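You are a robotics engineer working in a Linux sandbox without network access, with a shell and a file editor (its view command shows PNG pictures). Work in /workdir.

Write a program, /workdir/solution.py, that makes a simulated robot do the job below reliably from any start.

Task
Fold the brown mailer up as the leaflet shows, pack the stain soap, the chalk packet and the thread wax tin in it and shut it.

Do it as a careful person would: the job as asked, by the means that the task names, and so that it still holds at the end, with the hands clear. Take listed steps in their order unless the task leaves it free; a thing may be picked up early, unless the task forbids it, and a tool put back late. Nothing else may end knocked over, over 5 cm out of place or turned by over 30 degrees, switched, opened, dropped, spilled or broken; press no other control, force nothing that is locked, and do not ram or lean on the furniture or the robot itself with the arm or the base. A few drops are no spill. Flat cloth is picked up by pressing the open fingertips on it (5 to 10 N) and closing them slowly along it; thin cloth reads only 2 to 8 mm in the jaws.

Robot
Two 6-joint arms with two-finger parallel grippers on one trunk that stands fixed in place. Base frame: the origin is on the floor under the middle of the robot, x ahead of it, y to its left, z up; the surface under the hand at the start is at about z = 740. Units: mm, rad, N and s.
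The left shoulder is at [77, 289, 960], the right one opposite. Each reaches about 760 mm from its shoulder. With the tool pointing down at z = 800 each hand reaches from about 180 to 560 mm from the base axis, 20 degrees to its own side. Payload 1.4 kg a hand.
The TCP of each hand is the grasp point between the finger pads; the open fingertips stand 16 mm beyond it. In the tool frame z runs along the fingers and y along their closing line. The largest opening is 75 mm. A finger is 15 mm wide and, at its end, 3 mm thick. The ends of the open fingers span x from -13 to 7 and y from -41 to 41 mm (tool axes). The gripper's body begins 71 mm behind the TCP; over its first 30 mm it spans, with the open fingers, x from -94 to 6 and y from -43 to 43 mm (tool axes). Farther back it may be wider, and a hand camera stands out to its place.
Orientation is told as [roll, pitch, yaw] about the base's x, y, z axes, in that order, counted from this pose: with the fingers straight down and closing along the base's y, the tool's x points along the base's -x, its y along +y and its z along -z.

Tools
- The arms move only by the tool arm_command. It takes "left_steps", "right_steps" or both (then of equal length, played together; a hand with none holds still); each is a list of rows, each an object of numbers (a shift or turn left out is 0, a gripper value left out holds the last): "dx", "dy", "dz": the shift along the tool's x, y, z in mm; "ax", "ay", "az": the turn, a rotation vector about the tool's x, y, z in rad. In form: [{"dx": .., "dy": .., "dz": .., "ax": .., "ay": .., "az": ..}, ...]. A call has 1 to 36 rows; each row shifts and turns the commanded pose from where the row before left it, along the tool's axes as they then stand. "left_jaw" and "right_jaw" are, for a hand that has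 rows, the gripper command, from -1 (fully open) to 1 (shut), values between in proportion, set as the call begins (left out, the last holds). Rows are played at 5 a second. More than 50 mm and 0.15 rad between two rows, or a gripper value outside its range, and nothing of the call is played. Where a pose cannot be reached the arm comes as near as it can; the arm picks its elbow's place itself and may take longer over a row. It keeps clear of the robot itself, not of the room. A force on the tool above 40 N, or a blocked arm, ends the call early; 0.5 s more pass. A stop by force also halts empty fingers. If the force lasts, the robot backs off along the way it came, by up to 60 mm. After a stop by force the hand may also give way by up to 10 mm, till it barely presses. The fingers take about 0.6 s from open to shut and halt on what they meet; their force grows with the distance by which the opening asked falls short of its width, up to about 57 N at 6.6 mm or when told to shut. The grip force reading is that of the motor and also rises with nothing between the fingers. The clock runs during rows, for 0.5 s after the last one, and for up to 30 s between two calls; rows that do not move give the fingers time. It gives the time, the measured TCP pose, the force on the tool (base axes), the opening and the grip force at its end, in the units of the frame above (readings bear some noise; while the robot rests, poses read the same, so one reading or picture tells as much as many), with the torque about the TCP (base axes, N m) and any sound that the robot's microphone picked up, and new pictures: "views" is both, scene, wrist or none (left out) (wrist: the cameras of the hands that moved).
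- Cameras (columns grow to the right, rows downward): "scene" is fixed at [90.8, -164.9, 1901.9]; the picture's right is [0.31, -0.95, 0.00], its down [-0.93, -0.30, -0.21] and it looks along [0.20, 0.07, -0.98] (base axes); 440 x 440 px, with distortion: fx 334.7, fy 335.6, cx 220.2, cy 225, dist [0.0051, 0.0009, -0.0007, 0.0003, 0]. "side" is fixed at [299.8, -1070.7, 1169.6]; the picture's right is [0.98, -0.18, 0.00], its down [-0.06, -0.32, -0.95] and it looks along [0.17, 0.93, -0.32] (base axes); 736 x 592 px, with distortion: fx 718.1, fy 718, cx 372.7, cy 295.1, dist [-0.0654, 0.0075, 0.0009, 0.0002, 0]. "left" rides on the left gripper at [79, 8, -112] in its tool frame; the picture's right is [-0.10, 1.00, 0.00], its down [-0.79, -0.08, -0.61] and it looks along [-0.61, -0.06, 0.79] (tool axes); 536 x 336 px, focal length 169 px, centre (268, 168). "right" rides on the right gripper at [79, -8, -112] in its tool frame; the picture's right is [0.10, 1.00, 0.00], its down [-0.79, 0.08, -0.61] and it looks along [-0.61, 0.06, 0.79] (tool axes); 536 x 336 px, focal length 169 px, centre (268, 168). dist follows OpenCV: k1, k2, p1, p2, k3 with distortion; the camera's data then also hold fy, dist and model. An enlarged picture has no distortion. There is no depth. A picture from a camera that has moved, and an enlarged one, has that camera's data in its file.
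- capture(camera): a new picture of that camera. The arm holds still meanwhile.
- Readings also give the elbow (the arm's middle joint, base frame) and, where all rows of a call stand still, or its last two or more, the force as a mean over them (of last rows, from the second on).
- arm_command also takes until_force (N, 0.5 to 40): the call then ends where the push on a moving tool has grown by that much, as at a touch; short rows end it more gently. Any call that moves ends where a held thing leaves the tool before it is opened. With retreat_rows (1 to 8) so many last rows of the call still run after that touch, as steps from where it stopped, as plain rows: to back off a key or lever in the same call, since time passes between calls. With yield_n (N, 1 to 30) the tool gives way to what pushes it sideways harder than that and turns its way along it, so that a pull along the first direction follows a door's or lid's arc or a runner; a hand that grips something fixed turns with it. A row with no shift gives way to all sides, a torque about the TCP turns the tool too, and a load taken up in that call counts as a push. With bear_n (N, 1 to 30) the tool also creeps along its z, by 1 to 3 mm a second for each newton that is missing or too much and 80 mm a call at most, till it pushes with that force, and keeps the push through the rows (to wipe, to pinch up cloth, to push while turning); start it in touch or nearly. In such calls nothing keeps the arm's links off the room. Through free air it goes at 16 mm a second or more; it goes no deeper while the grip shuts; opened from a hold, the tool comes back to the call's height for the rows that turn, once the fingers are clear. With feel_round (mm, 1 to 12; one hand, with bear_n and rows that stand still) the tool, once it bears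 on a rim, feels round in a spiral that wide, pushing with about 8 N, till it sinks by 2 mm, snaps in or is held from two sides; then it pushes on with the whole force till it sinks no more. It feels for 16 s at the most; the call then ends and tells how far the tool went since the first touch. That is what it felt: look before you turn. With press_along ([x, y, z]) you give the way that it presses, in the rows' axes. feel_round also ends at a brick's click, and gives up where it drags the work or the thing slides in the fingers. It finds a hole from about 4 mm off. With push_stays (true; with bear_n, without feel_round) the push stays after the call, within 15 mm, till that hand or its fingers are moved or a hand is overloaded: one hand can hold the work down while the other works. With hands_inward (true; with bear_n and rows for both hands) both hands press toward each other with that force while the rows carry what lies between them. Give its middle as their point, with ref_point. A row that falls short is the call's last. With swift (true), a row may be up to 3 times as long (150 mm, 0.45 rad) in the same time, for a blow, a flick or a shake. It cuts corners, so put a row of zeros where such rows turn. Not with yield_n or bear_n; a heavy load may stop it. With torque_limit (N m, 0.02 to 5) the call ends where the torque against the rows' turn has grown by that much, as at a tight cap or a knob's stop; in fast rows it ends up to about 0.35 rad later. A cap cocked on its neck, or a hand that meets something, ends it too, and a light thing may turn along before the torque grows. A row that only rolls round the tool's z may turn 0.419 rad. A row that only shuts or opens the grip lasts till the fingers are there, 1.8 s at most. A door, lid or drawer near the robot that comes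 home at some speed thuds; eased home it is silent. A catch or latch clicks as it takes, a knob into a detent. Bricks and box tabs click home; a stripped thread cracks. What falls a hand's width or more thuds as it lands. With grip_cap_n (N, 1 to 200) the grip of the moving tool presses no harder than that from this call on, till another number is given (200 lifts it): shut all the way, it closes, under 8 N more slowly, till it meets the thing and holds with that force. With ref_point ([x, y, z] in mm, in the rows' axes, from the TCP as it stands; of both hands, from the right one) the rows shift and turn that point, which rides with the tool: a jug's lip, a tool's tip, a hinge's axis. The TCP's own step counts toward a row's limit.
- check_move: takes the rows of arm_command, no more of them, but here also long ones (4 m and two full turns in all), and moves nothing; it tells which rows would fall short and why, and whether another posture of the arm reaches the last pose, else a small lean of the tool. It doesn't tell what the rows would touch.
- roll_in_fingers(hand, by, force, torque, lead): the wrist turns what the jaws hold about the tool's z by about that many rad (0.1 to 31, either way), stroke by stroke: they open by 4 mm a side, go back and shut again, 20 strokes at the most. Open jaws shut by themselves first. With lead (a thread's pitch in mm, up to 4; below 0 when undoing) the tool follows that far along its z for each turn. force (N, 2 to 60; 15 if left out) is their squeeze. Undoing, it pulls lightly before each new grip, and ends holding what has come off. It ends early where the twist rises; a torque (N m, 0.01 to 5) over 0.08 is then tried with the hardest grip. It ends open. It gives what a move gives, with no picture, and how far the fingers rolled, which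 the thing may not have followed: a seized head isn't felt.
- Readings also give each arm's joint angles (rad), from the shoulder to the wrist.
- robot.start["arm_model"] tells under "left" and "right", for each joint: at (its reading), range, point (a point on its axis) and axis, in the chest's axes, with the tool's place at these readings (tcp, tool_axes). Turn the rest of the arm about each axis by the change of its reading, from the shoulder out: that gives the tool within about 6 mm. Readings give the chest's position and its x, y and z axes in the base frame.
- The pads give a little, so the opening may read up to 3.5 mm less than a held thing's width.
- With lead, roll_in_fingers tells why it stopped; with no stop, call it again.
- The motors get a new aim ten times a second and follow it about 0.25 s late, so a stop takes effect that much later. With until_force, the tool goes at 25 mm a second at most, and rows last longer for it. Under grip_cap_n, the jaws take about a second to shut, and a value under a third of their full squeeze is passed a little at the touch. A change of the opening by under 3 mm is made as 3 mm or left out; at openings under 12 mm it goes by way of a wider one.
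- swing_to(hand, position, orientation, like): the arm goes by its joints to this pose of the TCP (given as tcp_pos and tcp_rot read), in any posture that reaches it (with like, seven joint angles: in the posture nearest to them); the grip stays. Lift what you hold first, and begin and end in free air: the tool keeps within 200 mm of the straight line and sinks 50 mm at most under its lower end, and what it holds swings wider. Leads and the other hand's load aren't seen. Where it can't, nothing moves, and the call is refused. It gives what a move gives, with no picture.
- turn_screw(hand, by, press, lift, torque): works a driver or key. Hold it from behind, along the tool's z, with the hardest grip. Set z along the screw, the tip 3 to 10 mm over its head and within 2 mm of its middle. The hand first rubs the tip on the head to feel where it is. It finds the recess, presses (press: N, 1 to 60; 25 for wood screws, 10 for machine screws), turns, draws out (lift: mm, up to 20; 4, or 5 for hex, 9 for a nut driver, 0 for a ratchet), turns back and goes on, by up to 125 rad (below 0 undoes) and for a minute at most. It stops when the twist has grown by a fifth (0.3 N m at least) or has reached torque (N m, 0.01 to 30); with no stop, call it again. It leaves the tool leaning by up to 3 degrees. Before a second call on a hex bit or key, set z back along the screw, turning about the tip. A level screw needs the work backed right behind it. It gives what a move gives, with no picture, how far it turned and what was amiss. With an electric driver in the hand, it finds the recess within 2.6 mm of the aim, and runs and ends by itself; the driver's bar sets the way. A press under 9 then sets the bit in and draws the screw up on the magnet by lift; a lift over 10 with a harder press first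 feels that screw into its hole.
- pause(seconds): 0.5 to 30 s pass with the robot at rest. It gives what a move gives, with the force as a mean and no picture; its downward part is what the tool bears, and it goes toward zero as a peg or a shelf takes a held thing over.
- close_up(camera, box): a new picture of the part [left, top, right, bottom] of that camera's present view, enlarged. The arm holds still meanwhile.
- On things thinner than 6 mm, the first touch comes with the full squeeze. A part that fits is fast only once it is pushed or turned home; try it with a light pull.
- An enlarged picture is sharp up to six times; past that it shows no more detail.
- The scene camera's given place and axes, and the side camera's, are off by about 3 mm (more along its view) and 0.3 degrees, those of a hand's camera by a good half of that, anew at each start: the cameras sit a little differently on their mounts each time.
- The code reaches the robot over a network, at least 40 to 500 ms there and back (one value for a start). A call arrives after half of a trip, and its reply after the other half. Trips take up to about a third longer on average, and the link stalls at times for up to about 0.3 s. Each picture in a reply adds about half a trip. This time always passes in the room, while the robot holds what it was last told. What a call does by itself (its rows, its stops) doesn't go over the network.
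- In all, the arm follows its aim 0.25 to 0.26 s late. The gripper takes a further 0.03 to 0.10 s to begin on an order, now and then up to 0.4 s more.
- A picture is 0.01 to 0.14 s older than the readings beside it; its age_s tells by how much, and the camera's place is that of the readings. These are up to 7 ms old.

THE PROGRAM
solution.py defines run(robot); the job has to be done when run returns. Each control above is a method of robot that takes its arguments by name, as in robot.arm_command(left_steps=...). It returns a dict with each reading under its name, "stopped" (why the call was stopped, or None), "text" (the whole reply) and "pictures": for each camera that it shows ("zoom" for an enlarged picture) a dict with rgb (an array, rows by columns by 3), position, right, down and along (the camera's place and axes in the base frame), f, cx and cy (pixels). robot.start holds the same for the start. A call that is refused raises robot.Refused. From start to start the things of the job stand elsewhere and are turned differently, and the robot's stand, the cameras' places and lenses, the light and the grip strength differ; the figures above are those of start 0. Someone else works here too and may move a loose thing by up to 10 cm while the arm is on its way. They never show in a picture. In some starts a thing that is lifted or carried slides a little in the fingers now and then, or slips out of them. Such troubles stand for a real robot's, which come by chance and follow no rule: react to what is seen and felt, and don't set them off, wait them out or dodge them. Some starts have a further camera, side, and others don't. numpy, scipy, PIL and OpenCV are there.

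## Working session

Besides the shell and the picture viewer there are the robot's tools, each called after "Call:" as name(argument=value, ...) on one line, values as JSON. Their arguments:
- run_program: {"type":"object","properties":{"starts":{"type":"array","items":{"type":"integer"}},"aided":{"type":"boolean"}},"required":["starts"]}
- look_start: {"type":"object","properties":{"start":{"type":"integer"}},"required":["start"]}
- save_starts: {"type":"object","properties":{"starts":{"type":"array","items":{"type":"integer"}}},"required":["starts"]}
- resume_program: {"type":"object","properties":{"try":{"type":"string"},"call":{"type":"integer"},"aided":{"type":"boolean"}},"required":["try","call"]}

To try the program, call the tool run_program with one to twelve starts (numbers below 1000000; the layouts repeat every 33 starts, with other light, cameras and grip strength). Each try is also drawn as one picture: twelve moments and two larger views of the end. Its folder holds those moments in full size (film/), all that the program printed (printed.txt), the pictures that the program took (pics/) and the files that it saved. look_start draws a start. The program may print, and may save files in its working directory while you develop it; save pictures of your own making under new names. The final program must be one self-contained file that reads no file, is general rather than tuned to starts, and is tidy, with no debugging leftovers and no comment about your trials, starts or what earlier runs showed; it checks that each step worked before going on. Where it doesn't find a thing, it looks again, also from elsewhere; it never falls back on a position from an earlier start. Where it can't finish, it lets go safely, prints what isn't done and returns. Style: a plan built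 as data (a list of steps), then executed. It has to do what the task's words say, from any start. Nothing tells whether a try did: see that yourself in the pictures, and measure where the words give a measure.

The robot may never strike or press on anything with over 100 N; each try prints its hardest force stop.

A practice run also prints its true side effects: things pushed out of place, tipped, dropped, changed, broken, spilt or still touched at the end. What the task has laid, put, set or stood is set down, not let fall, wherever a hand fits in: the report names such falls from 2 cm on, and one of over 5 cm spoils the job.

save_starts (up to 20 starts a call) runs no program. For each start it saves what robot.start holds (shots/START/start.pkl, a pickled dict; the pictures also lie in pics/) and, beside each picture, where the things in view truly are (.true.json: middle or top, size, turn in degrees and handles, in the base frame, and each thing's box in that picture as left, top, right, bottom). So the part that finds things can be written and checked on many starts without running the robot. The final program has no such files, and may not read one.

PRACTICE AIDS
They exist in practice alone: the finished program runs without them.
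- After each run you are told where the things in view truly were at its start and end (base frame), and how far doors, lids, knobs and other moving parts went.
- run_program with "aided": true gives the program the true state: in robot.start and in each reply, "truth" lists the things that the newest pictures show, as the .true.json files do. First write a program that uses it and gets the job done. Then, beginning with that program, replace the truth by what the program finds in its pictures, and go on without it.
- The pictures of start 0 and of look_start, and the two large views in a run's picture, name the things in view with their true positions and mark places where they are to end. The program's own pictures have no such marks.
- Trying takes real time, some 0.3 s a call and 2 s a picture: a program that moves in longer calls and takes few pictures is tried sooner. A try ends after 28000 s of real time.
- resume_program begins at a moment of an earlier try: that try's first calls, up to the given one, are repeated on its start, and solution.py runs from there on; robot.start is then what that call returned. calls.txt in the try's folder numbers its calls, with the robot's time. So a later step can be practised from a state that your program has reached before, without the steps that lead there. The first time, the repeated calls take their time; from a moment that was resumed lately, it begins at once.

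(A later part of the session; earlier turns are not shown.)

```bash
cd /workdir; cat src/32_shape.py src/35_find.py src/40_arm.py
```

```text
class Witness:
    """Judges how well a shape of the mailer explains one picture: by card and cloth, and by the panels' edges."""

    FLAT = np.zeros((500, 520), np.int8) - 1
    for number, panel in enumerate(PANELS.values()):
        cv2.fillPoly(FLAT, [np.round(np.array(panel[3]) + (260, 160)).astype(np.int32)], number)
    OWNER = np.concatenate([np.full(len(points[::2]), i) for i, (points, _) in enumerate(RIMS.values())])
    POINTS, NORMALS = (np.concatenate([rim[k][::2] for rim in RIMS.values()]) for k in (0, 1))

    def __init__(self, view, box, slack=3):
        self.view = view
        pixel = view.pose.inverse()(box.p + 50 * Z)[2] / view.focal[0]
        cloth = is_cloth(view.smooth)
        table = cv2.morphologyEx(cloth.astype(np.uint8), cv2.MORPH_OPEN, np.ones((5, 5)))
        if table.any():
            cv2.fillConvexPoly(table, cv2.convexHull(cv2.findNonZero(table)), 1)
        self.region = (table * is_card(view.smooth) - 1.0 * cloth).astype(np.float32) * pixel ** 2
        light = np.log(cv2.GaussianBlur(view.smooth[..., 0], (0, 0), 0.5 / pixel) + 30)
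        dx, dy = (cv2.Sobel(light, cv2.CV_32F, *order, scale=1 / 8 / pixel) for order in ((1, 0), (0, 1)))
        self.edges = []
        for angle in np.arange(12) * np.pi / 12:
            across, lengthwise = (np.abs(dx * np.cos(a) + dy * np.sin(a)) for a in (angle, angle + np.pi / 2))
            strength = np.clip((across - 0.5 * lengthwise) / 0.06, 0, 1).astype(np.float32)
            wide = cv2.dilate(strength, np.ones((int(slack / pixel) // 2 * 2 + 1,) * 2))
            self.edges.append(cv2.GaussianBlur(wide, (0, 0), slack / pixel / 2))
        self.edges = np.array(self.edges)

    def score(self, poses):
        view = self.view
        p, r = np.array([pose.p for pose in poses.values()]), np.array([pose.r for pose in poses.values()])
        points = np.einsum("nij,nj->ni", r[self.OWNER], self.POINTS + CARD / 2 * Z) + p[self.OWNER]
        tangents = np.einsum("nij,nj->ni", r[self.OWNER], np.cross(self.NORMALS, Z))
        eye = (view.pose.p - p)[:, None] @ r
        rays = (points - view.pose.p) @ r
        t = (CARD / 2 - eye[..., 2]) / (rays[..., 2] + 1e-9)
        cells = np.clip(eye[..., :2] + t[..., None] * rays[..., :2] + (260, 160), 0, (519, 499)).astype(int)
        hidden = ((self.FLAT[cells[..., 1], cells[..., 0]] == np.arange(len(p))[:, None]) & (t > 0) & (t < 0.994)).any(0)
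        uv = view.project(points)
        seen = view.inside(uv) & ~hidden
        du, dv = (view.project(points + tangents) - uv)[seen].T
        across = np.round(np.arctan2(du, -dv) * 12 / np.pi).astype(int) % 12
        edges = self.edges[across, *np.round(uv[seen]).astype(int).T[::-1]]
        return (edges - 0.45).sum() + self.region[silhouette(view, poses) > 0].sum() / 150


def merit(witnesses, box, angles, expected):
    """How well a pose and a shape explain the pictures; of equally good shapes, the one nearest to the expected wins."""
    poses = panel_poses(box, angles)
    return sum(w.score(poses) for w in witnesses) - sum(min(abs(angles[n] - expected[n]), 40) for n in PANELS) / 12


def possible(angles, name):
    """Whether a crease can stand at its angle: only what is lifted off the table can bend backwards."""
    parent = PANELS[name][0]
    lifted = name in ("lid", "tuck") or "ear" in name and angles[parent] > 45
    return (-36 if lifted else -3) <= angles[name] <= 120 and angles["floor"] <= max(angles["back"], 0) + 3


def fit_creases(witnesses, box, angles, expected, loose):
    """The angles of the loose creases that best explain the pictures."""
    turns = [{"floor": 1, "back": 1}] * ("floor" in loose) + [{name: 1} for name in loose]
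    turns += [{PANELS[name][0]: 1, name: -1} for name in loose if PANELS[name][0] in loose]
    for steps in (np.arange(-120, 121, 5), np.arange(-15, 16, 2.5), np.arange(-3, 4)):
        for turning in turns:
            trials = [{**angles, **{n: angles[n] + step * sign for n, sign in turning.items()}} for step in steps]
            angles = max((t for t in trials if all(possible(t, n) for n in turning)),
                         key=lambda t: merit(witnesses, box, t, expected), default=angles)
    return angles


def fit_shape(views, boxes, expected, loose):
    """The mailer's pose and shape, from the best of several first guesses at its pose. The overhead view comes first."""
    witnesses, fits = [Witness(view, boxes[0]) for view in views], []
    for box in boxes:
        angles = expected
        for _ in range(3):
            angles, before = fit_creases(witnesses, box, angles, expected, loose), box
            box = fit_mailer(views[0], before, angles, loose)
            if apart(box, before) < 2:
                break
        fits.append((box, angles))
    return max(fits, key=lambda fit: merit(witnesses, *fit, expected))


def item_from_outline(item, hull, eye):
    """The pose of a thing whose picture, laid on the plane of its top, has this outline; and the error in size."""
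    yaw = cv2.minAreaRect(hull.astype(np.float32))[2]
    spread = (eye[2] - TABLE) / (eye[2] - TABLE - item.height)
    fits = []
    for yaw in (yaw, yaw + 90):
        middle, error = np.zeros(2), 0
        for axis, size in zip(turn(Z, yaw)[:2, :2].T, (item.length, item.width)):
            low, high, foot = (hull @ axis).min(), (hull @ axis).max(), eye[:2] @ axis
            if foot < low:
                place, low = high - size / 2, foot + (low - foot) * spread
            elif foot > high:
                place, high = low + size / 2, foot + (high - foot) * spread
            else:
                place = (low + high) / 2
            middle, error = middle + place * axis, error + (high - low - size) ** 2
        fits.append((on_table(*middle, yaw), np.sqrt(error)))
    return min(fits, key=lambda fit: fit[1])


def find_item(view, item, low, high, tolerance=16):
    """The pose of a thing that lies flat between two corners, or None."""
    plan = TableMap(view, TABLE + item.height, 1.0, low, high)
    red, blue = chroma(plan.rgb)
    mask = (red > item.red[0]) & (red < item.red[1]) & (blue > item.blue[0]) & (blue < item.blue[1]) & plan.seen
    mask = cv2.morphologyEx(mask.astype(np.uint8), cv2.MORPH_OPEN, np.ones((5, 5), np.uint8))
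    mask = cv2.morphologyEx(mask, cv2.MORPH_CLOSE, np.ones((11, 11), np.uint8))
    white = (np.abs(red) < 0.1) & (np.abs(blue) < 0.12) & (plan.rgb[..., 1] > 140)
    found = [(None, tolerance)]
    for contour in cv2.findContours(mask, cv2.RETR_EXTERNAL, cv2.CHAIN_APPROX_SIMPLE)[0]:
        hull = cv2.convexHull(contour)
        ring = np.zeros_like(mask)
        if cv2.contourArea(hull) > 900 and white[cv2.polylines(ring, [hull], True, 1, 14) > mask].mean() < 0.35:
            found.append(item_from_outline(item, hull[:, 0, ::-1] + plan.low, view.pose.p))
    return min(found, key=lambda fit: fit[1])[0]


class Table:
    """The cloth's extent as far as it is seen, and how far each place is from the robot's column and from what stands at the back."""

    SIZE = (705, 1200)

    def __init__(self, view, blank):
        self.plan = plan = TableMap(view, TABLE, 5.0, (-100, -800), (1100, 800))
        cloth = is_cloth(plan.rgb) & plan.seen
        xs, ys = plan.points[cloth.sum(1) > 25, 0, 0], plan.points[0, cloth.sum(0) > 25, 1]
        if not (len(xs) and len(ys)):
            raise Failed("the table is not in the picture")
        self.low, self.high = vec(xs[0], ys[0]), vec(xs[-1], ys[-1])
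        card = cv2.dilate(view.sample(view.project(plan.points), silhouette(view, panel_poses(blank, {}))), np.ones((7, 7))) > 0
        behind = (plan.points[..., 0] > self.low[0] + 330) & (self.inset(plan.points) > 10)
        taken = cv2.morphologyEx((plan.seen & behind & ~cloth & ~card).astype(np.uint8), cv2.MORPH_OPEN, np.ones((4, 4)))
        _, labels, stats, _ = cv2.connectedComponentsWithStats(taken)
        taken = (taken > 0) & (stats[labels, cv2.CC_STAT_AREA] * plan.cell ** 2 > 6000)
        taken |= np.linalg.norm(plan.points[..., :2], axis=-1) < 100
        self.distances = cv2.distanceTransform((~taken).astype(np.uint8), cv2.DIST_L2, 5) * plan.cell

    def search(self, view, item):
        """Look for a thing wherever the table may reach and the camera sees it steeply enough."""
        foot, reach = view.pose.p[:2], 1.2 * (view.pose.p[2] - TABLE)
        low, high = np.minimum(self.low, self.high - self.SIZE), np.maximum(self.high, self.low + self.SIZE)
        return find_item(view, item, np.maximum(low, foot - reach), np.minimum(high, foot + reach))

    def inset(self, points):
        """How far points lie inside the table's edges."""
        return np.minimum(points[..., :2] - self.low, self.high - points[..., :2]).min(-1)

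    def room(self, points):
        cells = np.clip(np.round(self.plan.cells(points)), 0, np.array(self.distances.shape[::-1]) - 1).astype(int)
        return self.distances[cells[..., 1], cells[..., 0]]


# ---------------------------------------------------------------- the arms

TIP = Pose((0, 0, 16))
DOWN = np.diag([-1.0, 1.0, -1.0])
JOINTS = [0, 1, 3, 4, 5, 6]
# a hand's camera, palm and wrist as balls, each with the upper front corner of the space round the robot's beam that it must not enter
BULK = [((79, 0, -128), 2, (190, 440, 885)), ((-44, 0, -105), 50, (190, 440, 950)), ((-44, 0, -212), 53, (190, 440, 885))]


def berth(tip):
    """How many mm a hand at this pose stays off the robot's beam."""
    return min(np.linalg.norm(np.maximum(np.abs(tip(part)) - corner, 0)) - radius for part, radius, corner in BULK)


class Arm:
    """One arm's kinematics, its calibration and what it was last told.

    Poses are those of the point between the fingertips.
    """

    PLAY = np.radians([0.23, 0.07, 0.03, 0.05, 0.09, 0.07])
    SAG = np.radians([0, 0.04, 0.05, 0.6, 1.05, 0])
    STIFFNESS = vec(80, 80, 80, 10, 10, 10)
    # joint zeros, base shift, base tilt, camera shift, camera turn, extra sag
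    SPREAD = np.r_[0.02, 0.02, 0.02, 0.04, 0.04, 0.04, 12, 8, 5, 0.01, 0.025, [1.7] * 3, [0.004] * 3, 0.001, 0.005]

    def __init__(self, name, start):
        self.name = name
        model = start["arm_model"][name]
        self.zero = np.array(model["at"])[JOINTS]
        self.low, self.high = np.array(model["range"])[JOINTS].T
        chest = Pose(start["chest position"], np.array(start["chest axes"]).T)
        self.points = chest(np.array(model["point"])[JOINTS])
        self.axes = np.array([unit(chest.r @ a) for a in np.array(model["axis"])[JOINTS]])
        u, _, v = np.linalg.svd(np.array(model["tool_axes"]).T)
        self.home = chest * Pose(model["tcp"], u @ v) * TIP
        self.errors = np.zeros(len(self.SPREAD))
        self.sightings = []
        self.read(start)
        self.mount = self.nominal(self.q).inverse() * View(start["pictures"][name]).pose
        self.stand()

    def stand(self):
        """Take the arm as it stands for what it is told."""
        self.aim, self.sent = self.q.copy(), self.q.copy()
        self.way, self.trim, self.push = np.zeros((3, 6))
        self.goal = self.pose()

    def read(self, reply):
        self.q = np.array(reply[self.name + "_joint angles"])[JOINTS]
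        self.width = reply[self.name + "_grip_width"]
        self.force = np.array(reply[self.name + "_wrist_force"])

    def chain(self, q):
        """The tip's pose, and the joints' points and axes."""
        p, r, points, axes = np.zeros(3), np.eye(3), [], []
        for point, axis, angle in zip(self.points, self.axes, q - self.zero):
            o, a = p + r @ point, r @ axis
            step = rot(a * angle)
            p, r = o + step @ (p - o), step @ r
            points.append(o)
            axes.append(a)
        return Pose(p, r) * self.home, np.array(points), np.array(axes)

    def nominal(self, q):
        return self.chain(q)[0]

    def weight(self, q):
        """The torque of the arm's own weight on each joint."""
        tip, points, axes = self.chain(q)
        masses = np.array([(points[1] + points[2]) / 2, (points[2] + points[3]) / 2, points[4], tip((-40, 0, -126))])
        carried = np.array([[0, 0, 0, 0], [1.2, 1, 0.7, 0.8], [0, 1, 0.7, 0.8], [0, 0, 0.7, 0.8],
                            [0, 0, 0, 0.8], [0, 0, 0, 0.8]])
        levers = carried @ masses - carried.sum(1)[:, None] * points
        return -0.00981 * (levers[:, 1] * axes[:, 0] - levers[:, 0] * axes[:, 1])

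    def true(self, q, play=0, errors=None, weight=None):
        """Where the tip really is at these readings."""
        e = self.errors if errors is None else errors
        weight = self.weight(q) if weight is None else weight
        sag = (self.SAG + vec(0, e[17], 0, e[18], 0, 0)) * weight
        tip = self.nominal(q + e[:6] + sag - self.PLAY * play)
        tilt = rot(vec(e[9], e[10], 0))
        return Pose(self.points[0] + e[6:9] + tilt @ (tip.p - self.points[0]), tilt @ tip.r)

    def play(self):
        return np.clip((self.sent - self.q) / vec(0.004, 0.01, 0.01, 0.01, 0.01, 0.01), -1, 1)

    def strain(self):
        """The torque that each joint surely puts on the world, beyond its friction."""
        lag, drag = self.sent - self.q, self.drag(self.q)
        return self.STIFFNESS * (lag - np.clip(lag, -drag, drag))

    def pose(self):
        return self.true(self.q, self.play(), weight=self.weight(self.q) - self.strain())

    def torques(self, q, push):
        return self.jacobian(q).T @ push / 1000

    def bearable(self, q, push):
        """As much of a push as leaves no joint so far behind its command that the arm counts as blocked."""
        return push / max(1, (np.abs(self.torques(q, push)) / self.STIFFNESS + self.drag(q)).max() / 0.155)

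    def lens(self, errors=None):
        e = self.errors if errors is None else errors
        return self.mount.nudged(e[11:17])

    def jacobian(self, q):
        tip, points, axes = self.chain(q)
        return np.vstack([np.cross(axes, tip.p - points).T, axes.T])

    def solve(self, pose, q, push=np.zeros(6), free=np.ones(6)):
        """The readings near q that bring the tip nearest to a pose by the free joints, and the pose that they give."""
        weights = np.repeat((1, 30), 3)
        for _ in range(25):
            tip = self.true(q, weight=self.weight(q) - self.torques(q, push))
            step = np.linalg.lstsq(weights[:, None] * self.jacobian(q) * free, weights * tip.twist_to(pose), rcond=None)[0]
            if np.abs(step).max() < 1e-4:
                break
            q = q + step * min(1, 0.4 / np.abs(step).max())
        return q, tip

    def reach(self, pose, q, push=np.zeros(6)):
        """As `solve`, within the joints' ranges; for their sake the hand may be turned a little off the pose."""
        low, high, free = np.maximum(self.low + 0.09, (-9, -9, 0.35, -9, -9, -9)), self.high - 0.09, np.ones(6)
        for _ in range(3):
            q, tip = self.solve(pose, q, push, free)
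            inside = (low <= q + 1e-6) & (q - 1e-6 <= high)
            if inside.all() and np.linalg.norm(tip.twist_to(pose) / np.repeat((3, 0.2), 3)) < 1:
                return q, tip
            q, free = np.clip(q, low, high), free * inside
        raise Failed(f"the {self.name} hand cannot reach {pose.p.round()}")

    def slack(self, pose):
        """How many degrees the joints stay off their limits at this pose, or how many mm the hand stays off the robot's beam."""
        q, tip = self.solve(pose, self.zero)
        if np.linalg.norm(tip.p - pose.p) > 0.5:
            return -1
        return min(berth(self.nominal(q)), np.degrees(min((q - self.low).min(), (self.high - q).min(), q[2] - 0.25)))

    def drag(self, q):
        """By how much each joint trails its command for friction."""
        return np.radians([0.25, np.clip(0.175 * self.weight(q)[1] - 0.3, 0.5, 2), 0.9, 0.8, 0.85, 0.85])

    def command(self):
        """The joint command that brings the arm to rest at its aim."""
        spring = self.torques(self.aim, self.push) / self.STIFFNESS
        return np.clip(self.aim + self.drag(self.aim) * self.way + self.trim + spring, self.low + 0.04, self.high - 0.04)

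    def learn(self, lens, information):
        """Refit the calibration with one more measured pose of the hand's camera."""
        spread = 0.3 * np.linalg.inv(information) + np.diag(np.repeat((0.5, 0.0015), 3) ** 2)
        self.sightings.append((self.q, self.play(), self.weight(self.q), lens,
                               np.linalg.cholesky(np.linalg.inv(spread)).T))

        def misses(scaled):
            e = scaled * self.SPREAD
            return np.concatenate([scaled] + [w @ (self.true(q, play, e, weight) * self.lens(e)).twist_to(seen)
                                              for q, play, weight, seen, w in self.sightings])

        fit = least_squares(misses, self.errors / self.SPREAD, loss="soft_l1", f_scale=2, max_nfev=12)
        self.errors = fit.x * self.SPREAD
        self.goal = self.true(self.aim)


def between(start, waypoints, step, angle):
    """Poses from start through the waypoints, at most step mm and angle rad apart."""
    poses = []
    for goal in waypoints:
        twist = start.twist_to(goal)
        n = max(1, int(np.ceil(max(np.linalg.norm(twist[:3]) / step, np.linalg.norm(twist[3:]) / angle) - 1e-6)))
        poses += [start.nudged(twist * (i + 1) / n) for i in range(n)]
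        start = goal
    return poses


class Waypoint(namedtuple("Waypoint", "pose wrench")):
    """A pose of the fingertips, and the force and torque (N mm) that they are to put on the world there."""

    def __new__(cls, pose, force=(0, 0, 0), torque=(0, 0, 0)):
        return super().__new__(cls, pose, np.r_[force, torque].astype(float))

    def shifted(self, by):
        return Waypoint(self.pose.shifted(by))


class Body:
    """Moves the two arms and takes pictures."""

    def __init__(self, robot):
        self.robot = robot
        self.arms = {h: Arm(h, robot.start) for h in HANDS}
        self.lenses = {camera: View(robot.start["pictures"][camera]) for camera in CAMERAS}
        self.overhead = self.lenses["scene"].pose
        self.clicks = 0

    def call(self, control, **arguments):
        reply = getattr(self.robot, control)(**arguments)
        self.clicks += str(reply.get("heard")).count("click")
        return reply

    def play(self, commands, jaws=None, rest=0, **options):
        """Send joint commands, one list for each hand that moves, as rows."""
        n = max(len(c) for c in commands.values()) + rest
        commands = {h: c + c[-1:] * (n - len(c)) for h, c in commands.items()}
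        tracks = {h: [self.arms[h].nominal(q) * TIP.inverse() for q in [self.arms[h].sent] + c] for h, c in commands.items()}
        rows, sources, passed = {h: [] for h in commands}, [], {h: [self.arms[h].sent] for h in commands}
        for i in range(n):
            parts = max(len(between(t[i], [t[i + 1]], 48, 0.145)) for t in tracks.values())
            sources += [i] * parts
            for h, t in tracks.items():
                poses = [t[i].nudged(t[i].twist_to(t[i + 1]) * k / parts) for k in range(parts + 1)]
                passed[h] += list(np.linspace(passed[h][-1], commands[h][i], parts + 1)[1:])
                for a, b in zip(poses, poses[1:]):
                    step = a.inverse() * b
                    rows[h].append(dict(zip(("dx", "dy", "dz", "ax", "ay", "az"),
                                            np.r_[step.p, rotvec(step.r)].tolist())))
        grips = {h + "_jaw": float(np.clip(1 - opening / 37.5, -1, 1)) for h, opening in (jaws or {}).items()}
        for i in range(0, len(sources), 36):
            reply = self.call("arm_command", **{h + "_steps": r[i:i + 36] for h, r in rows.items()}, **grips, **options)
            for arm in self.arms.values():
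                arm.read(reply)
            let_go = re.search(r"row (\d+).*held thing left", reply["stopped"] or "")
            short = re.search(r"(left|right) hand out of reach.*?row (\d+).*?short by ([1-9][\d.]*)", reply["text"])
            if let_go:
                told, done = {h: [arm.sent] for h, arm in self.arms.items()}, sources[min(i + int(let_go[1]), len(sources)) - 1]
                for arm in self.arms.values():
                    arm.sent = arm.q.copy()
                return self.play({**told, **{h: c[done:] for h, c in commands.items()}}, jaws, 1, **options)
            if reply["stopped"]:
                for arm in self.arms.values():
                    arm.stand()
                raise Failed(f"an arm was {reply['stopped'].split(';')[0]}")
            if short:
                row = i + int(short[2])
                for h in commands:
                    length = np.linalg.norm([rows[h][row - 1][axis] for axis in ("dx", "dy", "dz")])
                    missing = min(1, float(short[3]) / (length + 0.1)) * (h == short[1])
                    self.arms[h].stand()
                    self.arms[h].sent = passed[h][row] + missing * (passed[h][row - 1] - passed[h][row])
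                raise Failed(f"the {short[1]} hand has come to the end of its reach")
        for h, c in commands.items():
            self.arms[h].sent = c[-1]

    def drive(self, plans, **options):
        """Play each hand's list of (joint angles, pose, wrench)."""
        commands = {h: [] for h in plans}
        for h, plan in plans.items():
            arm = self.arms[h]
            for q, arm.goal, arm.push in plan:
                arm.way = np.clip(arm.way + (q - arm.aim) / 0.004, -1, 1)
                arm.trim = arm.trim * np.exp(-np.abs(q - arm.aim).max() / 0.9)
                arm.aim = q
                commands[h].append(arm.command())
        self.play(commands, **options)

    def travel(self, ways, **options):
        """Take each hand by its joints through poses in free air."""
        plans = {}
        for h, waypoints in ways.items():
            arm, plans[h] = self.arms[h], []
            q = arm.aim
            for goal, _ in waypoints:
                end, goal = arm.reach(goal, arm.zero)
                n = int(np.abs(end - q).max() / 0.1) + 1
                plans[h] += [(q + (end - q) * t, goal, np.zeros(6)) for t in np.arange(1, n + 1) / n]
                q = end
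        self.drive(plans, **options)

    def move(self, ways, step=25, **options):
        """Take each hand straight from waypoint to waypoint."""
        plans = {}
        for h, waypoints in ways.items():
            arm, plans[h] = self.arms[h], []
            q, pose, push = arm.aim, arm.goal, arm.push
            for goal, force in waypoints:
                twist = pose.twist_to(goal)
                n = int(np.ceil(max(np.linalg.norm(twist[:3]) / step, np.linalg.norm(twist[3:]) / 0.1,
                                    np.linalg.norm((force - push)[:3]) / 3, 1e-3)))
                for t in np.arange(1, n + 1) / n:
                    wrench = arm.bearable(q, push + (force - push) * t)
                    q, tip = arm.reach(pose.nudged(twist * t), q, wrench)
                    plans[h].append((q, tip, wrench))
                pose, push = goal, force
        self.drive(plans, **options)

    def follow(self, hand, waypoints, step=10, gain=0.7, most=3, **options):
        """Take a hand through its waypoints, making up at each for what it missed, with at most so many newtons."""
        arm = self.arms[hand]
        for waypoint in waypoints:
            self.move({hand: [waypoint]}, step, **options)
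            lag = np.linalg.solve(arm.jacobian(arm.q), arm.pose().twist_to(arm.goal))
            limit = most * vec(0.5, 0.5, 0.4, 0.25, 0.2, 0.06) / arm.STIFFNESS + arm.drag(arm.aim)
            arm.trim = np.clip(arm.trim + gain * lag, -limit, limit)

    def anchor(self, hand):
        """Tell a hand in free air its pose outright. Rows only add to a command, which a stop or an unreached row alters."""
        arm = self.arms[hand]
        tcp = arm.nominal(arm.sent) * TIP.inverse()
        arm.read(self.call("swing_to", hand=hand, position=tcp.p.tolist(), like=np.insert(arm.sent, 2, 0).tolist(),
                           orientation=np.array(roll_pitch_yaw(tcp.r @ DOWN)).tolist()))

    def grip(self, hand, opening, rest=3, **options):
        self.play({hand: [self.arms[hand].sent]}, {hand: opening}, rest, **options)

    def camera(self, name):
        return self.overhead if name == "scene" else self.arms[name].pose() * self.arms[name].lens()

    def view(self, camera, points=None):
        """A new picture: the whole of it, or an enlarged part that holds these points."""
        if points is None:
            reply, name = self.call("capture", camera=camera), camera
        else:
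            whole = self.lenses[camera]
            uv, size = whole.project(points, self.camera(camera)), vec(*whole.rgb.shape[1::-1])
            low, high = np.clip(uv.min(0), 0, size), np.clip(uv.max(0), 0, size)
            half = np.maximum((high - low) / 2, size / 12)
            middle = np.clip((low + high) / 2, half, size - half)
            box = np.r_[middle - half, middle + half].astype(int).tolist()
            reply, name = self.call("close_up", camera=camera, box=box), "zoom"
        return View(reply["pictures"][name], self.camera(camera))
```

```bash
cd /workdir; cat src/50_job.py src/80_plan.py src/90_run.py
```

```text
# ---------------------------------------------------------------- ways to hold the hands

def facing(yaw, lean=0, towards=0):
    """A tool orientation: fingers down and turned by yaw, then leant so that the tips lead towards an azimuth."""
    return turn(turn(Z, towards) @ -Y, lean) @ turn(Z, yaw) @ DOWN


def pointing(lean_x, lean_y, camera):
    """A tool orientation whose tips lead by these angles along x and y, with the hand's camera towards a direction."""
    z = unit((np.tan(np.radians(lean_x)), np.tan(np.radians(lean_y)), -1))
    y = unit(np.cross(z, camera))
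    return np.c_[np.cross(y, z), y, z]


def side(hand):
    """The sign of the mailer's x on a hand's side, once the mailer faces the robot."""
    return 1 if hand == "right" else -1


def other(hand):
    return HANDS[hand == "left"]


def leaning(hand, outward, backward, camera=-90):
    """`pointing` as the right hand would, with the camera towards an azimuth; the left hand's is the mirror image."""
    return pointing(side(hand) * outward, backward, turn(Z, camera) @ X * (side(hand), 1, 1))


def from_shoulder(hand, points):
    return np.asarray(points)[..., :2] - (60, -300 * side(hand))


def natural(hand, point):
    """The most upright pose in which a hand easily reaches a point."""
    out = from_shoulder(hand, point)
    return Pose(point, facing(azimuth(out), max(0, (np.linalg.norm(out) - 385) / 6.3), azimuth(out)))


def along(value, table):
    """Interpolates the row of a table whose first column has this value."""
    table = np.array(table, float)
    return [np.interp(value, table[:, 0], column) for column in table.T[1:]]


# ---------------------------------------------------------------- where the mailer goes

MIDDLE = vec(0, 55, 0)


def _press_spots():
    polygons = [np.array(p[3], np.float32) for p in PANELS.values()]
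    return np.array([(x, y, CARD) for x in range(-225, 226, 15) for y in range(-112, 300, 15)
                     if max(cv2.pointPolygonTest(g, (x, y), True) for g in polygons) > 8
                     and np.linalg.norm(BLANK_RIM[0] - (x, y, CARD), axis=1).min() > 28])


PRESS_SPOTS = _press_spots()


def slide_path(start, goal, turning):
    """Poses of the blank while it turns about its middle and that middle goes straight."""
    a, b = start(MIDDLE), goal(MIDDLE)
    n = int(max(abs(turning) / 4, np.linalg.norm(b - a) / 10)) + 1
    return [on_table(*(a + (b - a) * t)[:2], start.yaw + turning * t) * Pose(-MIDDLE) for t in np.arange(n + 1) / n]


def crowding(table, poses):
    """A cost that grows as the flat blank comes near other things."""
    rims = np.array([pose(BLANK_RIM[0][::4]) for pose in poses])
    return (np.maximum(0, 40 - table.room(rims).min(1)) ** 2).sum()


def raising_place(table):
    """Where the front and back walls are raised: askew, so that each hand reaches one, and clear of the robot's beam."""
    return min((on_table(415, y, -30) for y in range(-20, 81, 10)), key=lambda place: place.p[1] + crowding(table, [place]))


def working_place(table):
    """Where the mailer stands for the rest of the job: square in front of the robot."""
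    return on_table(np.interp(table.low[0], (150, 200, 310, 350), (375, 395, 395, 425)), 0, -90)


def plan_slide(table, start, goal):
    """The blank's best path from start to goal, straight or by way of a place with room to turn."""
    short = wrap(goal.yaw - start.yaw)
    paths = []
    for turning in [short] + [short - 360 * np.sign(short)] * int(abs(short) > 100):
        paths.append(slide_path(start, goal, turning))
        for x, y, share in product(range(0, 81, 40), range(-40, 121, 40), (0, 0.5)):
            via = on_table(max(350, table.low[0] + 110) + x, y, start.yaw + share * turning) * Pose(-MIDDLE)
            paths.append(slide_path(start, via, share * turning) + slide_path(via, goal, (1 - share) * turning)[1:])
    return min(paths, key=lambda path: crowding(table, path) + 30 * len(path))


# ---------------------------------------------------------------- the job

def sight_pose(hand, x, y, z, yaw, lean, towards):
    """A pose given for the left hand; the right hand's is the mirror image."""
    s = -side(hand)
    return Pose((x, s * y, z), facing(s * yaw, lean, s * towards))


WATCH = (280, 250, 1040, -45, 35, -45)
ASIDE = (180, 520, 970, 30, 5, 30)


class Work:
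    """What is known of the scene, and the moves that all steps share. Points are in the mailer's frame."""

    def __init__(self, robot):
        self.body = Body(robot)
        self.arms = self.body.arms
        self.box, self.table = None, None
        self.shape = dict.fromkeys(PANELS, 0)
        self.places, self.laden, self.latched = {}, set(), set()

    def park(self, sight=WATCH, hands=HANDS):
        poses = {h: sight_pose(h, *sight) for h in hands}
        ways = {h: [Waypoint(pose)] for h, pose in poses.items() if np.linalg.norm(self.arms[h].goal.p - pose.p) > 15}
        if ways:
            self.body.travel(ways, jaws=dict.fromkeys(ways, 75))
            for hand in hands:
                self.body.anchor(hand)

    def around(self, margin, flat=()):
        """Points that enclose the mailer, also if some of its creases should be flat."""
        points = [corners(name, pose, 0) for shape in (self.shape, {**self.shape, **dict.fromkeys(flat, 0)})
                  for name, pose in panel_poses(self.box, shape).items()]
        return (np.concatenate(points)[:, None] + cuboid((-margin, -margin, 0), (margin, margin, 0))).reshape(-1, 3)

    def look(self, *creases):
        """Find the mailer and measure these creases, and those of its walls and lid that may have given way."""
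        watched = [name for name in (("lid",) if self.latched else ("floor", "front", "back", "lid")) if self.shape[name]]
        watched += [name for name in PANELS if "ear" in name and PANELS[name][0] in watched]
        locked = [f"{hand} {name}" for hand in self.latched for name in ("top", "inner", "front ear", "back ear")]
        for hand in self.latched:
            self.shape.update(dict.fromkeys((*locked, f"{hand} outer", "front", "back"), 90), floor=0)
        loose = [name for name in PANELS if name in (*creases, *watched) and name not in locked]
        expected = self.box
        for sight, margin in ((WATCH, 45), (WATCH, 100), (ASIDE, 200)):
            self.park(sight)
            self.views = [self.body.view("scene", self.around(margin, creases))]
            found, share = search_mailer(self.views[0], self.box, self.shape, 44, margin + 90)
            if share > 0.2:
                moved, self.box = np.linalg.norm(found.p - self.box.p), found
                if moved < margin:
                    break
        else:
            raise Failed("the mailer is not to be seen")
        self.box = fit_mailer(self.views[0], self.box, self.shape, loose)
        if loose:
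            self.park()
            self.views += [self.body.view(hand, self.around(25, creases)) for hand in HANDS]
            guesses = [self.box, expected] if apart(self.box, expected) > 3 else [self.box]
            self.box, self.shape = fit_shape(self.views, guesses, self.shape, loose)

    def tip(self, point, r, finger=(0, 0, 0), force=(0, 0, 0)):
        """The waypoint that puts a point of the fingers at a point with a force."""
        pose, force = self.box * Pose(point, r) * Pose(-np.asarray(finger)), self.box.r @ force
        return Waypoint(pose, force, np.cross(pose.r @ finger, force))

    def panel(self, name, angles={}):
        return panel_poses(Pose(), {**self.shape, **angles})[name]

    def against(self, name, spot, angles, r, finger=(0, 0, 0), across=0, inward=0):
        """The waypoint that pushes a spot of a panel's outer face, across the panel and towards its crease."""
        pose = self.panel(name, angles)
        point = pose(spot)
        point[2] = max(point[2], 0)
        return self.tip(point, r, finger, pose.r @ (across * Z + inward * np.cross(PANELS[name][2], Z)))

    def where(self, hand, finger=(0, 0, 0)):
        return self.box.inverse()(self.arms[hand].pose()(finger))

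    def hold(self, hand, point, r, force=20):
        """Press a flat panel on the table with shut fingertips, partly along them to spare the wrist."""
        point = vec(*point, CARD)
        self.body.travel({hand: [self.tip(point - 90 * r[:, 2] + 30 * Z, r)]}, jaws={hand: 0})
        self.body.move({hand: [self.tip(point + 20 * Z, r), self.tip(point + 4 * Z, r),
                               self.tip(point, r, force=force * unit(r[:, 2] * (0.4, 0.4, 0) - Z))]}, step=15)

    def pinch(self, hand, panel, **options):
        self.body.grip(hand, 0, **options)
        if not 0.8 < self.arms[hand].width < 6:
            raise Failed(f"the {panel} is not between the fingers")

    def on_front(self, hand, angle, force=0, back=0):
        """The waypoint at which the fingers stand astride the front wall and press it on the table."""
        r = leaning(hand, -24, 90 - angle, 0)
        return self.tip(self.panel("front", {"front": angle})((58 * side(hand), -104, 1.5)) - back * r[:, 2], r, force=-force * Z)

    def pinch_front(self, hand, force):
        """Take the front wall between the fingers, set it upright and press the mailer on the table by it."""
        gate = self.on_front(hand, 87).shifted(self.box.r @ (120 * side(hand), -15, 110))
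        self.body.travel({hand: [gate, self.on_front(hand, 87, back=70)]}, jaws={hand: 44})
        self.body.follow(hand, [self.on_front(hand, 87, back=back) for back in (40, 15, 0)])
        self.pinch(hand, "front wall")
        self.body.move({hand: [self.on_front(hand, 87, force)]})
        self.shape["front"] = 87

    def withdraw(self, hand, by=90, opening=None):
        """Take the load off, open the fingers if told to, and draw back along them; or upwards, if the robot is in the way."""
        arm = self.arms[hand]
        rest, way = Waypoint(arm.goal), -by * arm.goal.r[:, 2]
        if berth(arm.nominal(arm.aim).shifted(way + 12 * Z)) < 15:
            way = by * Z
        if opening:
            self.body.move({hand: [rest]}, step=5)
            self.body.grip(hand, opening, grip_cap_n=200)
        self.body.move({hand: [rest, rest.shifted(12 * Z), rest.shifted(12 * Z + way)]}, rest=2)

    def let_go(self):
        """After a trouble: set down what is carried, take the load off both hands, free the fingers and draw them back."""
        for hand in sorted(HANDS, key=lambda h: np.linalg.norm(self.arms[h].push[:3])):
            arm = self.arms[hand]
            if arm.goal.p[2] < TABLE + 200:
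                try:
                    if hand in self.laden:
                        self.laden.discard(hand)
                        self.body.move({hand: [Waypoint(Pose((*arm.goal.p[:2], TABLE + GRASP_HEIGHT), arm.goal.r), -3 * Z)]}, 6, rest=2)
                        arm.goal = arm.pose()
                    self.withdraw(hand, 70, min(75, arm.width + 25) if 0.8 < arm.width else None)
                except (Failed, self.body.robot.Refused) as trouble:
                    print(f"The {hand} hand does not draw back freely: {trouble}.")

    def catch(self, hand, edge, inward, r, finger):
        """Set a fingertip on the table outside a flat panel's edge and slide it in; whether it met the edge."""
        edge = vec(*edge, 0)
        for gap in (5, 8, 11):
            start = edge - gap * inward
            self.body.move({hand: [self.tip(start + 25 * Z, r, finger), self.tip(start + 8 * Z, r, finger)]}, step=15)
            self.body.move({hand: [self.tip(start, r, finger), self.tip(start, r, finger, -4 * Z)]}, step=3)
            landed = self.where(hand, finger)
            goal = landed + inward * ((edge - landed) @ inward)
            self.body.move({hand: [self.tip(landed, r, finger, 1.5 * inward - 4 * Z),
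                                   self.tip(goal, r, finger, 3 * inward - 4 * Z),
                                   self.tip(goal, r, finger, 5 * inward - 4 * Z)]}, step=2, rest=1)
            caught = self.where(hand, finger)
            if (edge - landed) @ inward > -1 and (caught - edge) @ inward < 6 and caught[2] - landed[2] < 2:
                return True
            self.body.move({hand: [self.tip(caught - 12 * inward + 3 * Z, r, finger)]})
        return False


# ---- getting ready

SIGHTS = [(330, 200, 900, 0, 10, -30), (360, 120, 830, -70, 10, -60), (300, 90, 850, -120, 25, -90),
          (400, 60, 820, 20, 35, 0), (380, 0, 830, -40, 35, -100), (280, 60, 820, 40, 5, 0),
          (380, 180, 810, -20, 25, -120)]
CLOSE_SIGHTS = [(400, 150, 800, -10, 45, -85), (400, 20, 810, 80, 25, -40), (440, 90, 830, -90, 30, -30),
                (360, 60, 800, -25, 45, -35), WATCH]


def survey(work):
    """Find the blank and the table, and correct the overhead camera's pose by the blank."""
    work.park(ASIDE)
    whole = work.body.view("scene")
    rough, share = search_mailer(whole, on_table(450, 0, 0), work.shape, 180, 300)
    if share < 0.5:
        raise Failed("the blank is not in the picture")
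    view = work.body.view("scene", rough(cuboid((-270, -150, 0), (270, 330, 0))))
    given = view.pose = work.body.lenses["scene"].pose
    fit_to_blank(view, rough, 12)
    seen = given * view.pose.inverse() * rough
    middle = seen(MIDDLE)
    middle = given.p + (middle - given.p) * (TABLE - given.p[2]) / (middle[2] - given.p[2])
    work.box = on_table(*middle[:2], seen.yaw) * Pose(-MIDDLE)
    view.pose = given
    fit_to_blank(view, work.box, 5, (4, 0.005))
    whole.pose = work.body.overhead = view.pose
    work.table = Table(whole, work.box)
    found = {item: work.table.search(whole, item) for item in ITEMS}
    work.places = {item: pose for item, pose in found.items() if pose}


def calibrate(work, hand, sights):
    """Learn where a hand truly is from its camera's pictures of the flat blank."""
    arm, before = work.arms[hand], work.box
    known, errors = list(arm.sightings), arm.errors
    for pose in [sight_pose(hand, *sight) for sight in sights]:
        if arm.slack(pose) < 5:
            continue
        work.body.travel({hand: [Waypoint(pose)]}, rest=2)
        view = work.body.view(hand)
        agree, information = fit_to_blank(view, work.box, 25 if len(arm.sightings) < 3 else 12)
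        if agree > 50:
            arm.learn(view.pose, information)
    work.look()
    if apart(work.box, before) > 5:
        arm.sightings, arm.errors = known, errors
        raise Failed("the blank moved while it served as the reference")
    if len(arm.sightings) < 3:
        raise Failed(f"the {hand} hand's camera does not see the blank")


def slide_stroke(work, path):
    """Press on the flat blank with both hands and take it as far along a path as they reach."""
    tracks = np.array([pose(PRESS_SPOTS) for pose in path])
    room = {}
    for h in HANDS:
        out = np.linalg.norm(from_shoulder(h, tracks), axis=-1)
        room[h] = np.minimum.reduce([590 - out, out - 250, tracks[..., 0] - max(work.table.low[0] + 25, 300),
                                     150 - np.linalg.norm(tracks - tracks[0], axis=-1)])
    spans = np.linalg.norm(PRESS_SPOTS[:, None] - PRESS_SPOTS, axis=-1) - 200
    across = tracks[:, :, None, 1] - tracks[:, None, :, 1] - 180
    margin = np.minimum(np.minimum(room["left"][:, :, None], room["right"][:, None]), np.minimum(spans, across))
    margin = np.minimum.accumulate(margin)
    last = int((margin.max((1, 2)) >= 0).sum()) - 1
    if last < 1:
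        raise Failed("the blank is out of reach")
    ways = {h: tracks[:last + 1, i] for h, i in zip(HANDS, np.unravel_index(margin[last].argmax(), spans.shape))}

    def at(hand, point, height=0, force=(0, 0, 0)):
        return Waypoint(natural(hand, point).shifted(height * Z), force)

    work.body.travel({h: [at(h, w[0], 60)] for h, w in ways.items()}, jaws=dict.fromkeys(HANDS, 0))
    work.body.move({h: [at(h, w[0], 10), at(h, w[0], 0, -10 * Z)] for h, w in ways.items()}, step=12)
    work.body.move({h: [at(h, p, 0, 5 * unit(d) - 10 * Z) for p, d in zip(w, np.gradient(w, axis=0))]
                    for h, w in ways.items()}, step=40)
    work.body.move({h: [at(h, w[-1], 0, -8 * Z), at(h, w[-1], 5), at(h, w[-1], 60)] for h, w in ways.items()})
    work.box = path[last]


def slide_blank(work):
    goal = raising_place(work.table)
    for _ in range(12):
        if close_to(work.box, goal, 12, 3.5):
            return
        slide_stroke(work, plan_slide(work.table, work.box, goal))
        work.look()
    raise Failed("the blank does not slide into place")


# ---------------------------------------------------------------- the plan
# `angles` are the ranges in which creases must be seen after a step; `ready` sees to the mailer's place before it.

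Step = namedtuple("Step", "name action arguments angles ready", defaults=((), {}, None))
FLAT, RAISED, UPRIGHT, BENT, SQUARE = (-5, 8), (42, 102), (77, 102), (70, 115), (85, 103)
EARS = {h: {f"{h} back ear": EAR_IN, f"{h} front ear": EAR_IN} for h in HANDS}
ROLLED = {h: {f"{h} outer": SQUARE, f"{h} top": BENT, f"{h} inner": BENT, **EARS[h]} for h in HANDS}

PLAN = [
    Step("find the blank", survey),
    *[Step(f"calibrate the {h} arm", calibrate, (h, SIGHTS)) for h in HANDS],
    Step("clear the table round the blank", clear_table),
    Step("slide the blank within reach", slide_blank),
    *[Step(f"refine the {h} arm's calibration", calibrate, (h, CLOSE_SIGHTS), {}, place_askew) for h in HANDS],
    Step("crease the back wall", crease_back, (), {"floor": RAISED, "back": RAISED, "front": (-5, 70)}, place_askew),
    Step("crease the front wall", crease_front, (), {"floor": FLAT, "front": RAISED}),
    Step("fold the front wall up", fold_front, (), {"front": UPRIGHT}, place_askew),
    Step("fold the back wall up", fold_back, (), {"back": UPRIGHT, "lid": (-30, 45)}, place_askew),
    *[Step(f"fold the {h} ears in", fold_ears, (h,), EARS[h], place_square) for h in ("right", "left")],
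    *[Step(f"roll the {h} side wall in", roll_side, (h,), ROLLED[h], place_square) for h in ("right", "left")],
    *[Step(f"pack the {item.name}", pack, (item,), {}, place_square) for item in ITEMS],
    *[Step(f"fold the {h} wing", fold_wing, (h,), {f"{h} wing": SQUARE}, place_square) for h in ("right", "left")],
    Step("fold the tuck and shut the lid", shut_lid, ("right",), {"lid": SQUARE, "tuck": BENT}, place_square),
]


def amiss(work, step):
    """Look at the mailer; what is not as the step asks."""
    work.look(*step.angles)
    faults = [f"the {name} stands at {work.shape[name]:.0f} degrees" for name, (low, high) in step.angles.items()
              if not low <= work.shape[name] <= high]
    return faults + [f"the {h} tabs are not home" for h in HANDS if f"{h} inner" in step.angles and h not in work.latched]


def attempt(work, step):
    """Carry out one step and check it. Returns whether it was done.

    After a trouble the step is begun anew; after several it is enough that the mailer looks as the step asks.
    """
    for again in range(6):
        try:
            if again and work.table and not amiss(work, step) and step.angles and again > 2:
                return True
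            if step.ready:
                step.ready(work)
            step.action(work, *step.arguments)
            if step.angles and (faults := amiss(work, step)):
                raise Failed(" and ".join(faults))
            return True
        except (Failed, work.body.robot.Refused) as trouble:
            print(f"Trouble at '{step.name}': {trouble}.")
            work.let_go()
    return False


def run(robot):
    work = Work(robot)
    for index, step in enumerate(PLAN):
        if not attempt(work, step):
            print("Not done:", "; ".join(step.name for step in PLAN[index:]))
            return
    print("The mailer is folded, packed and shut.")
```

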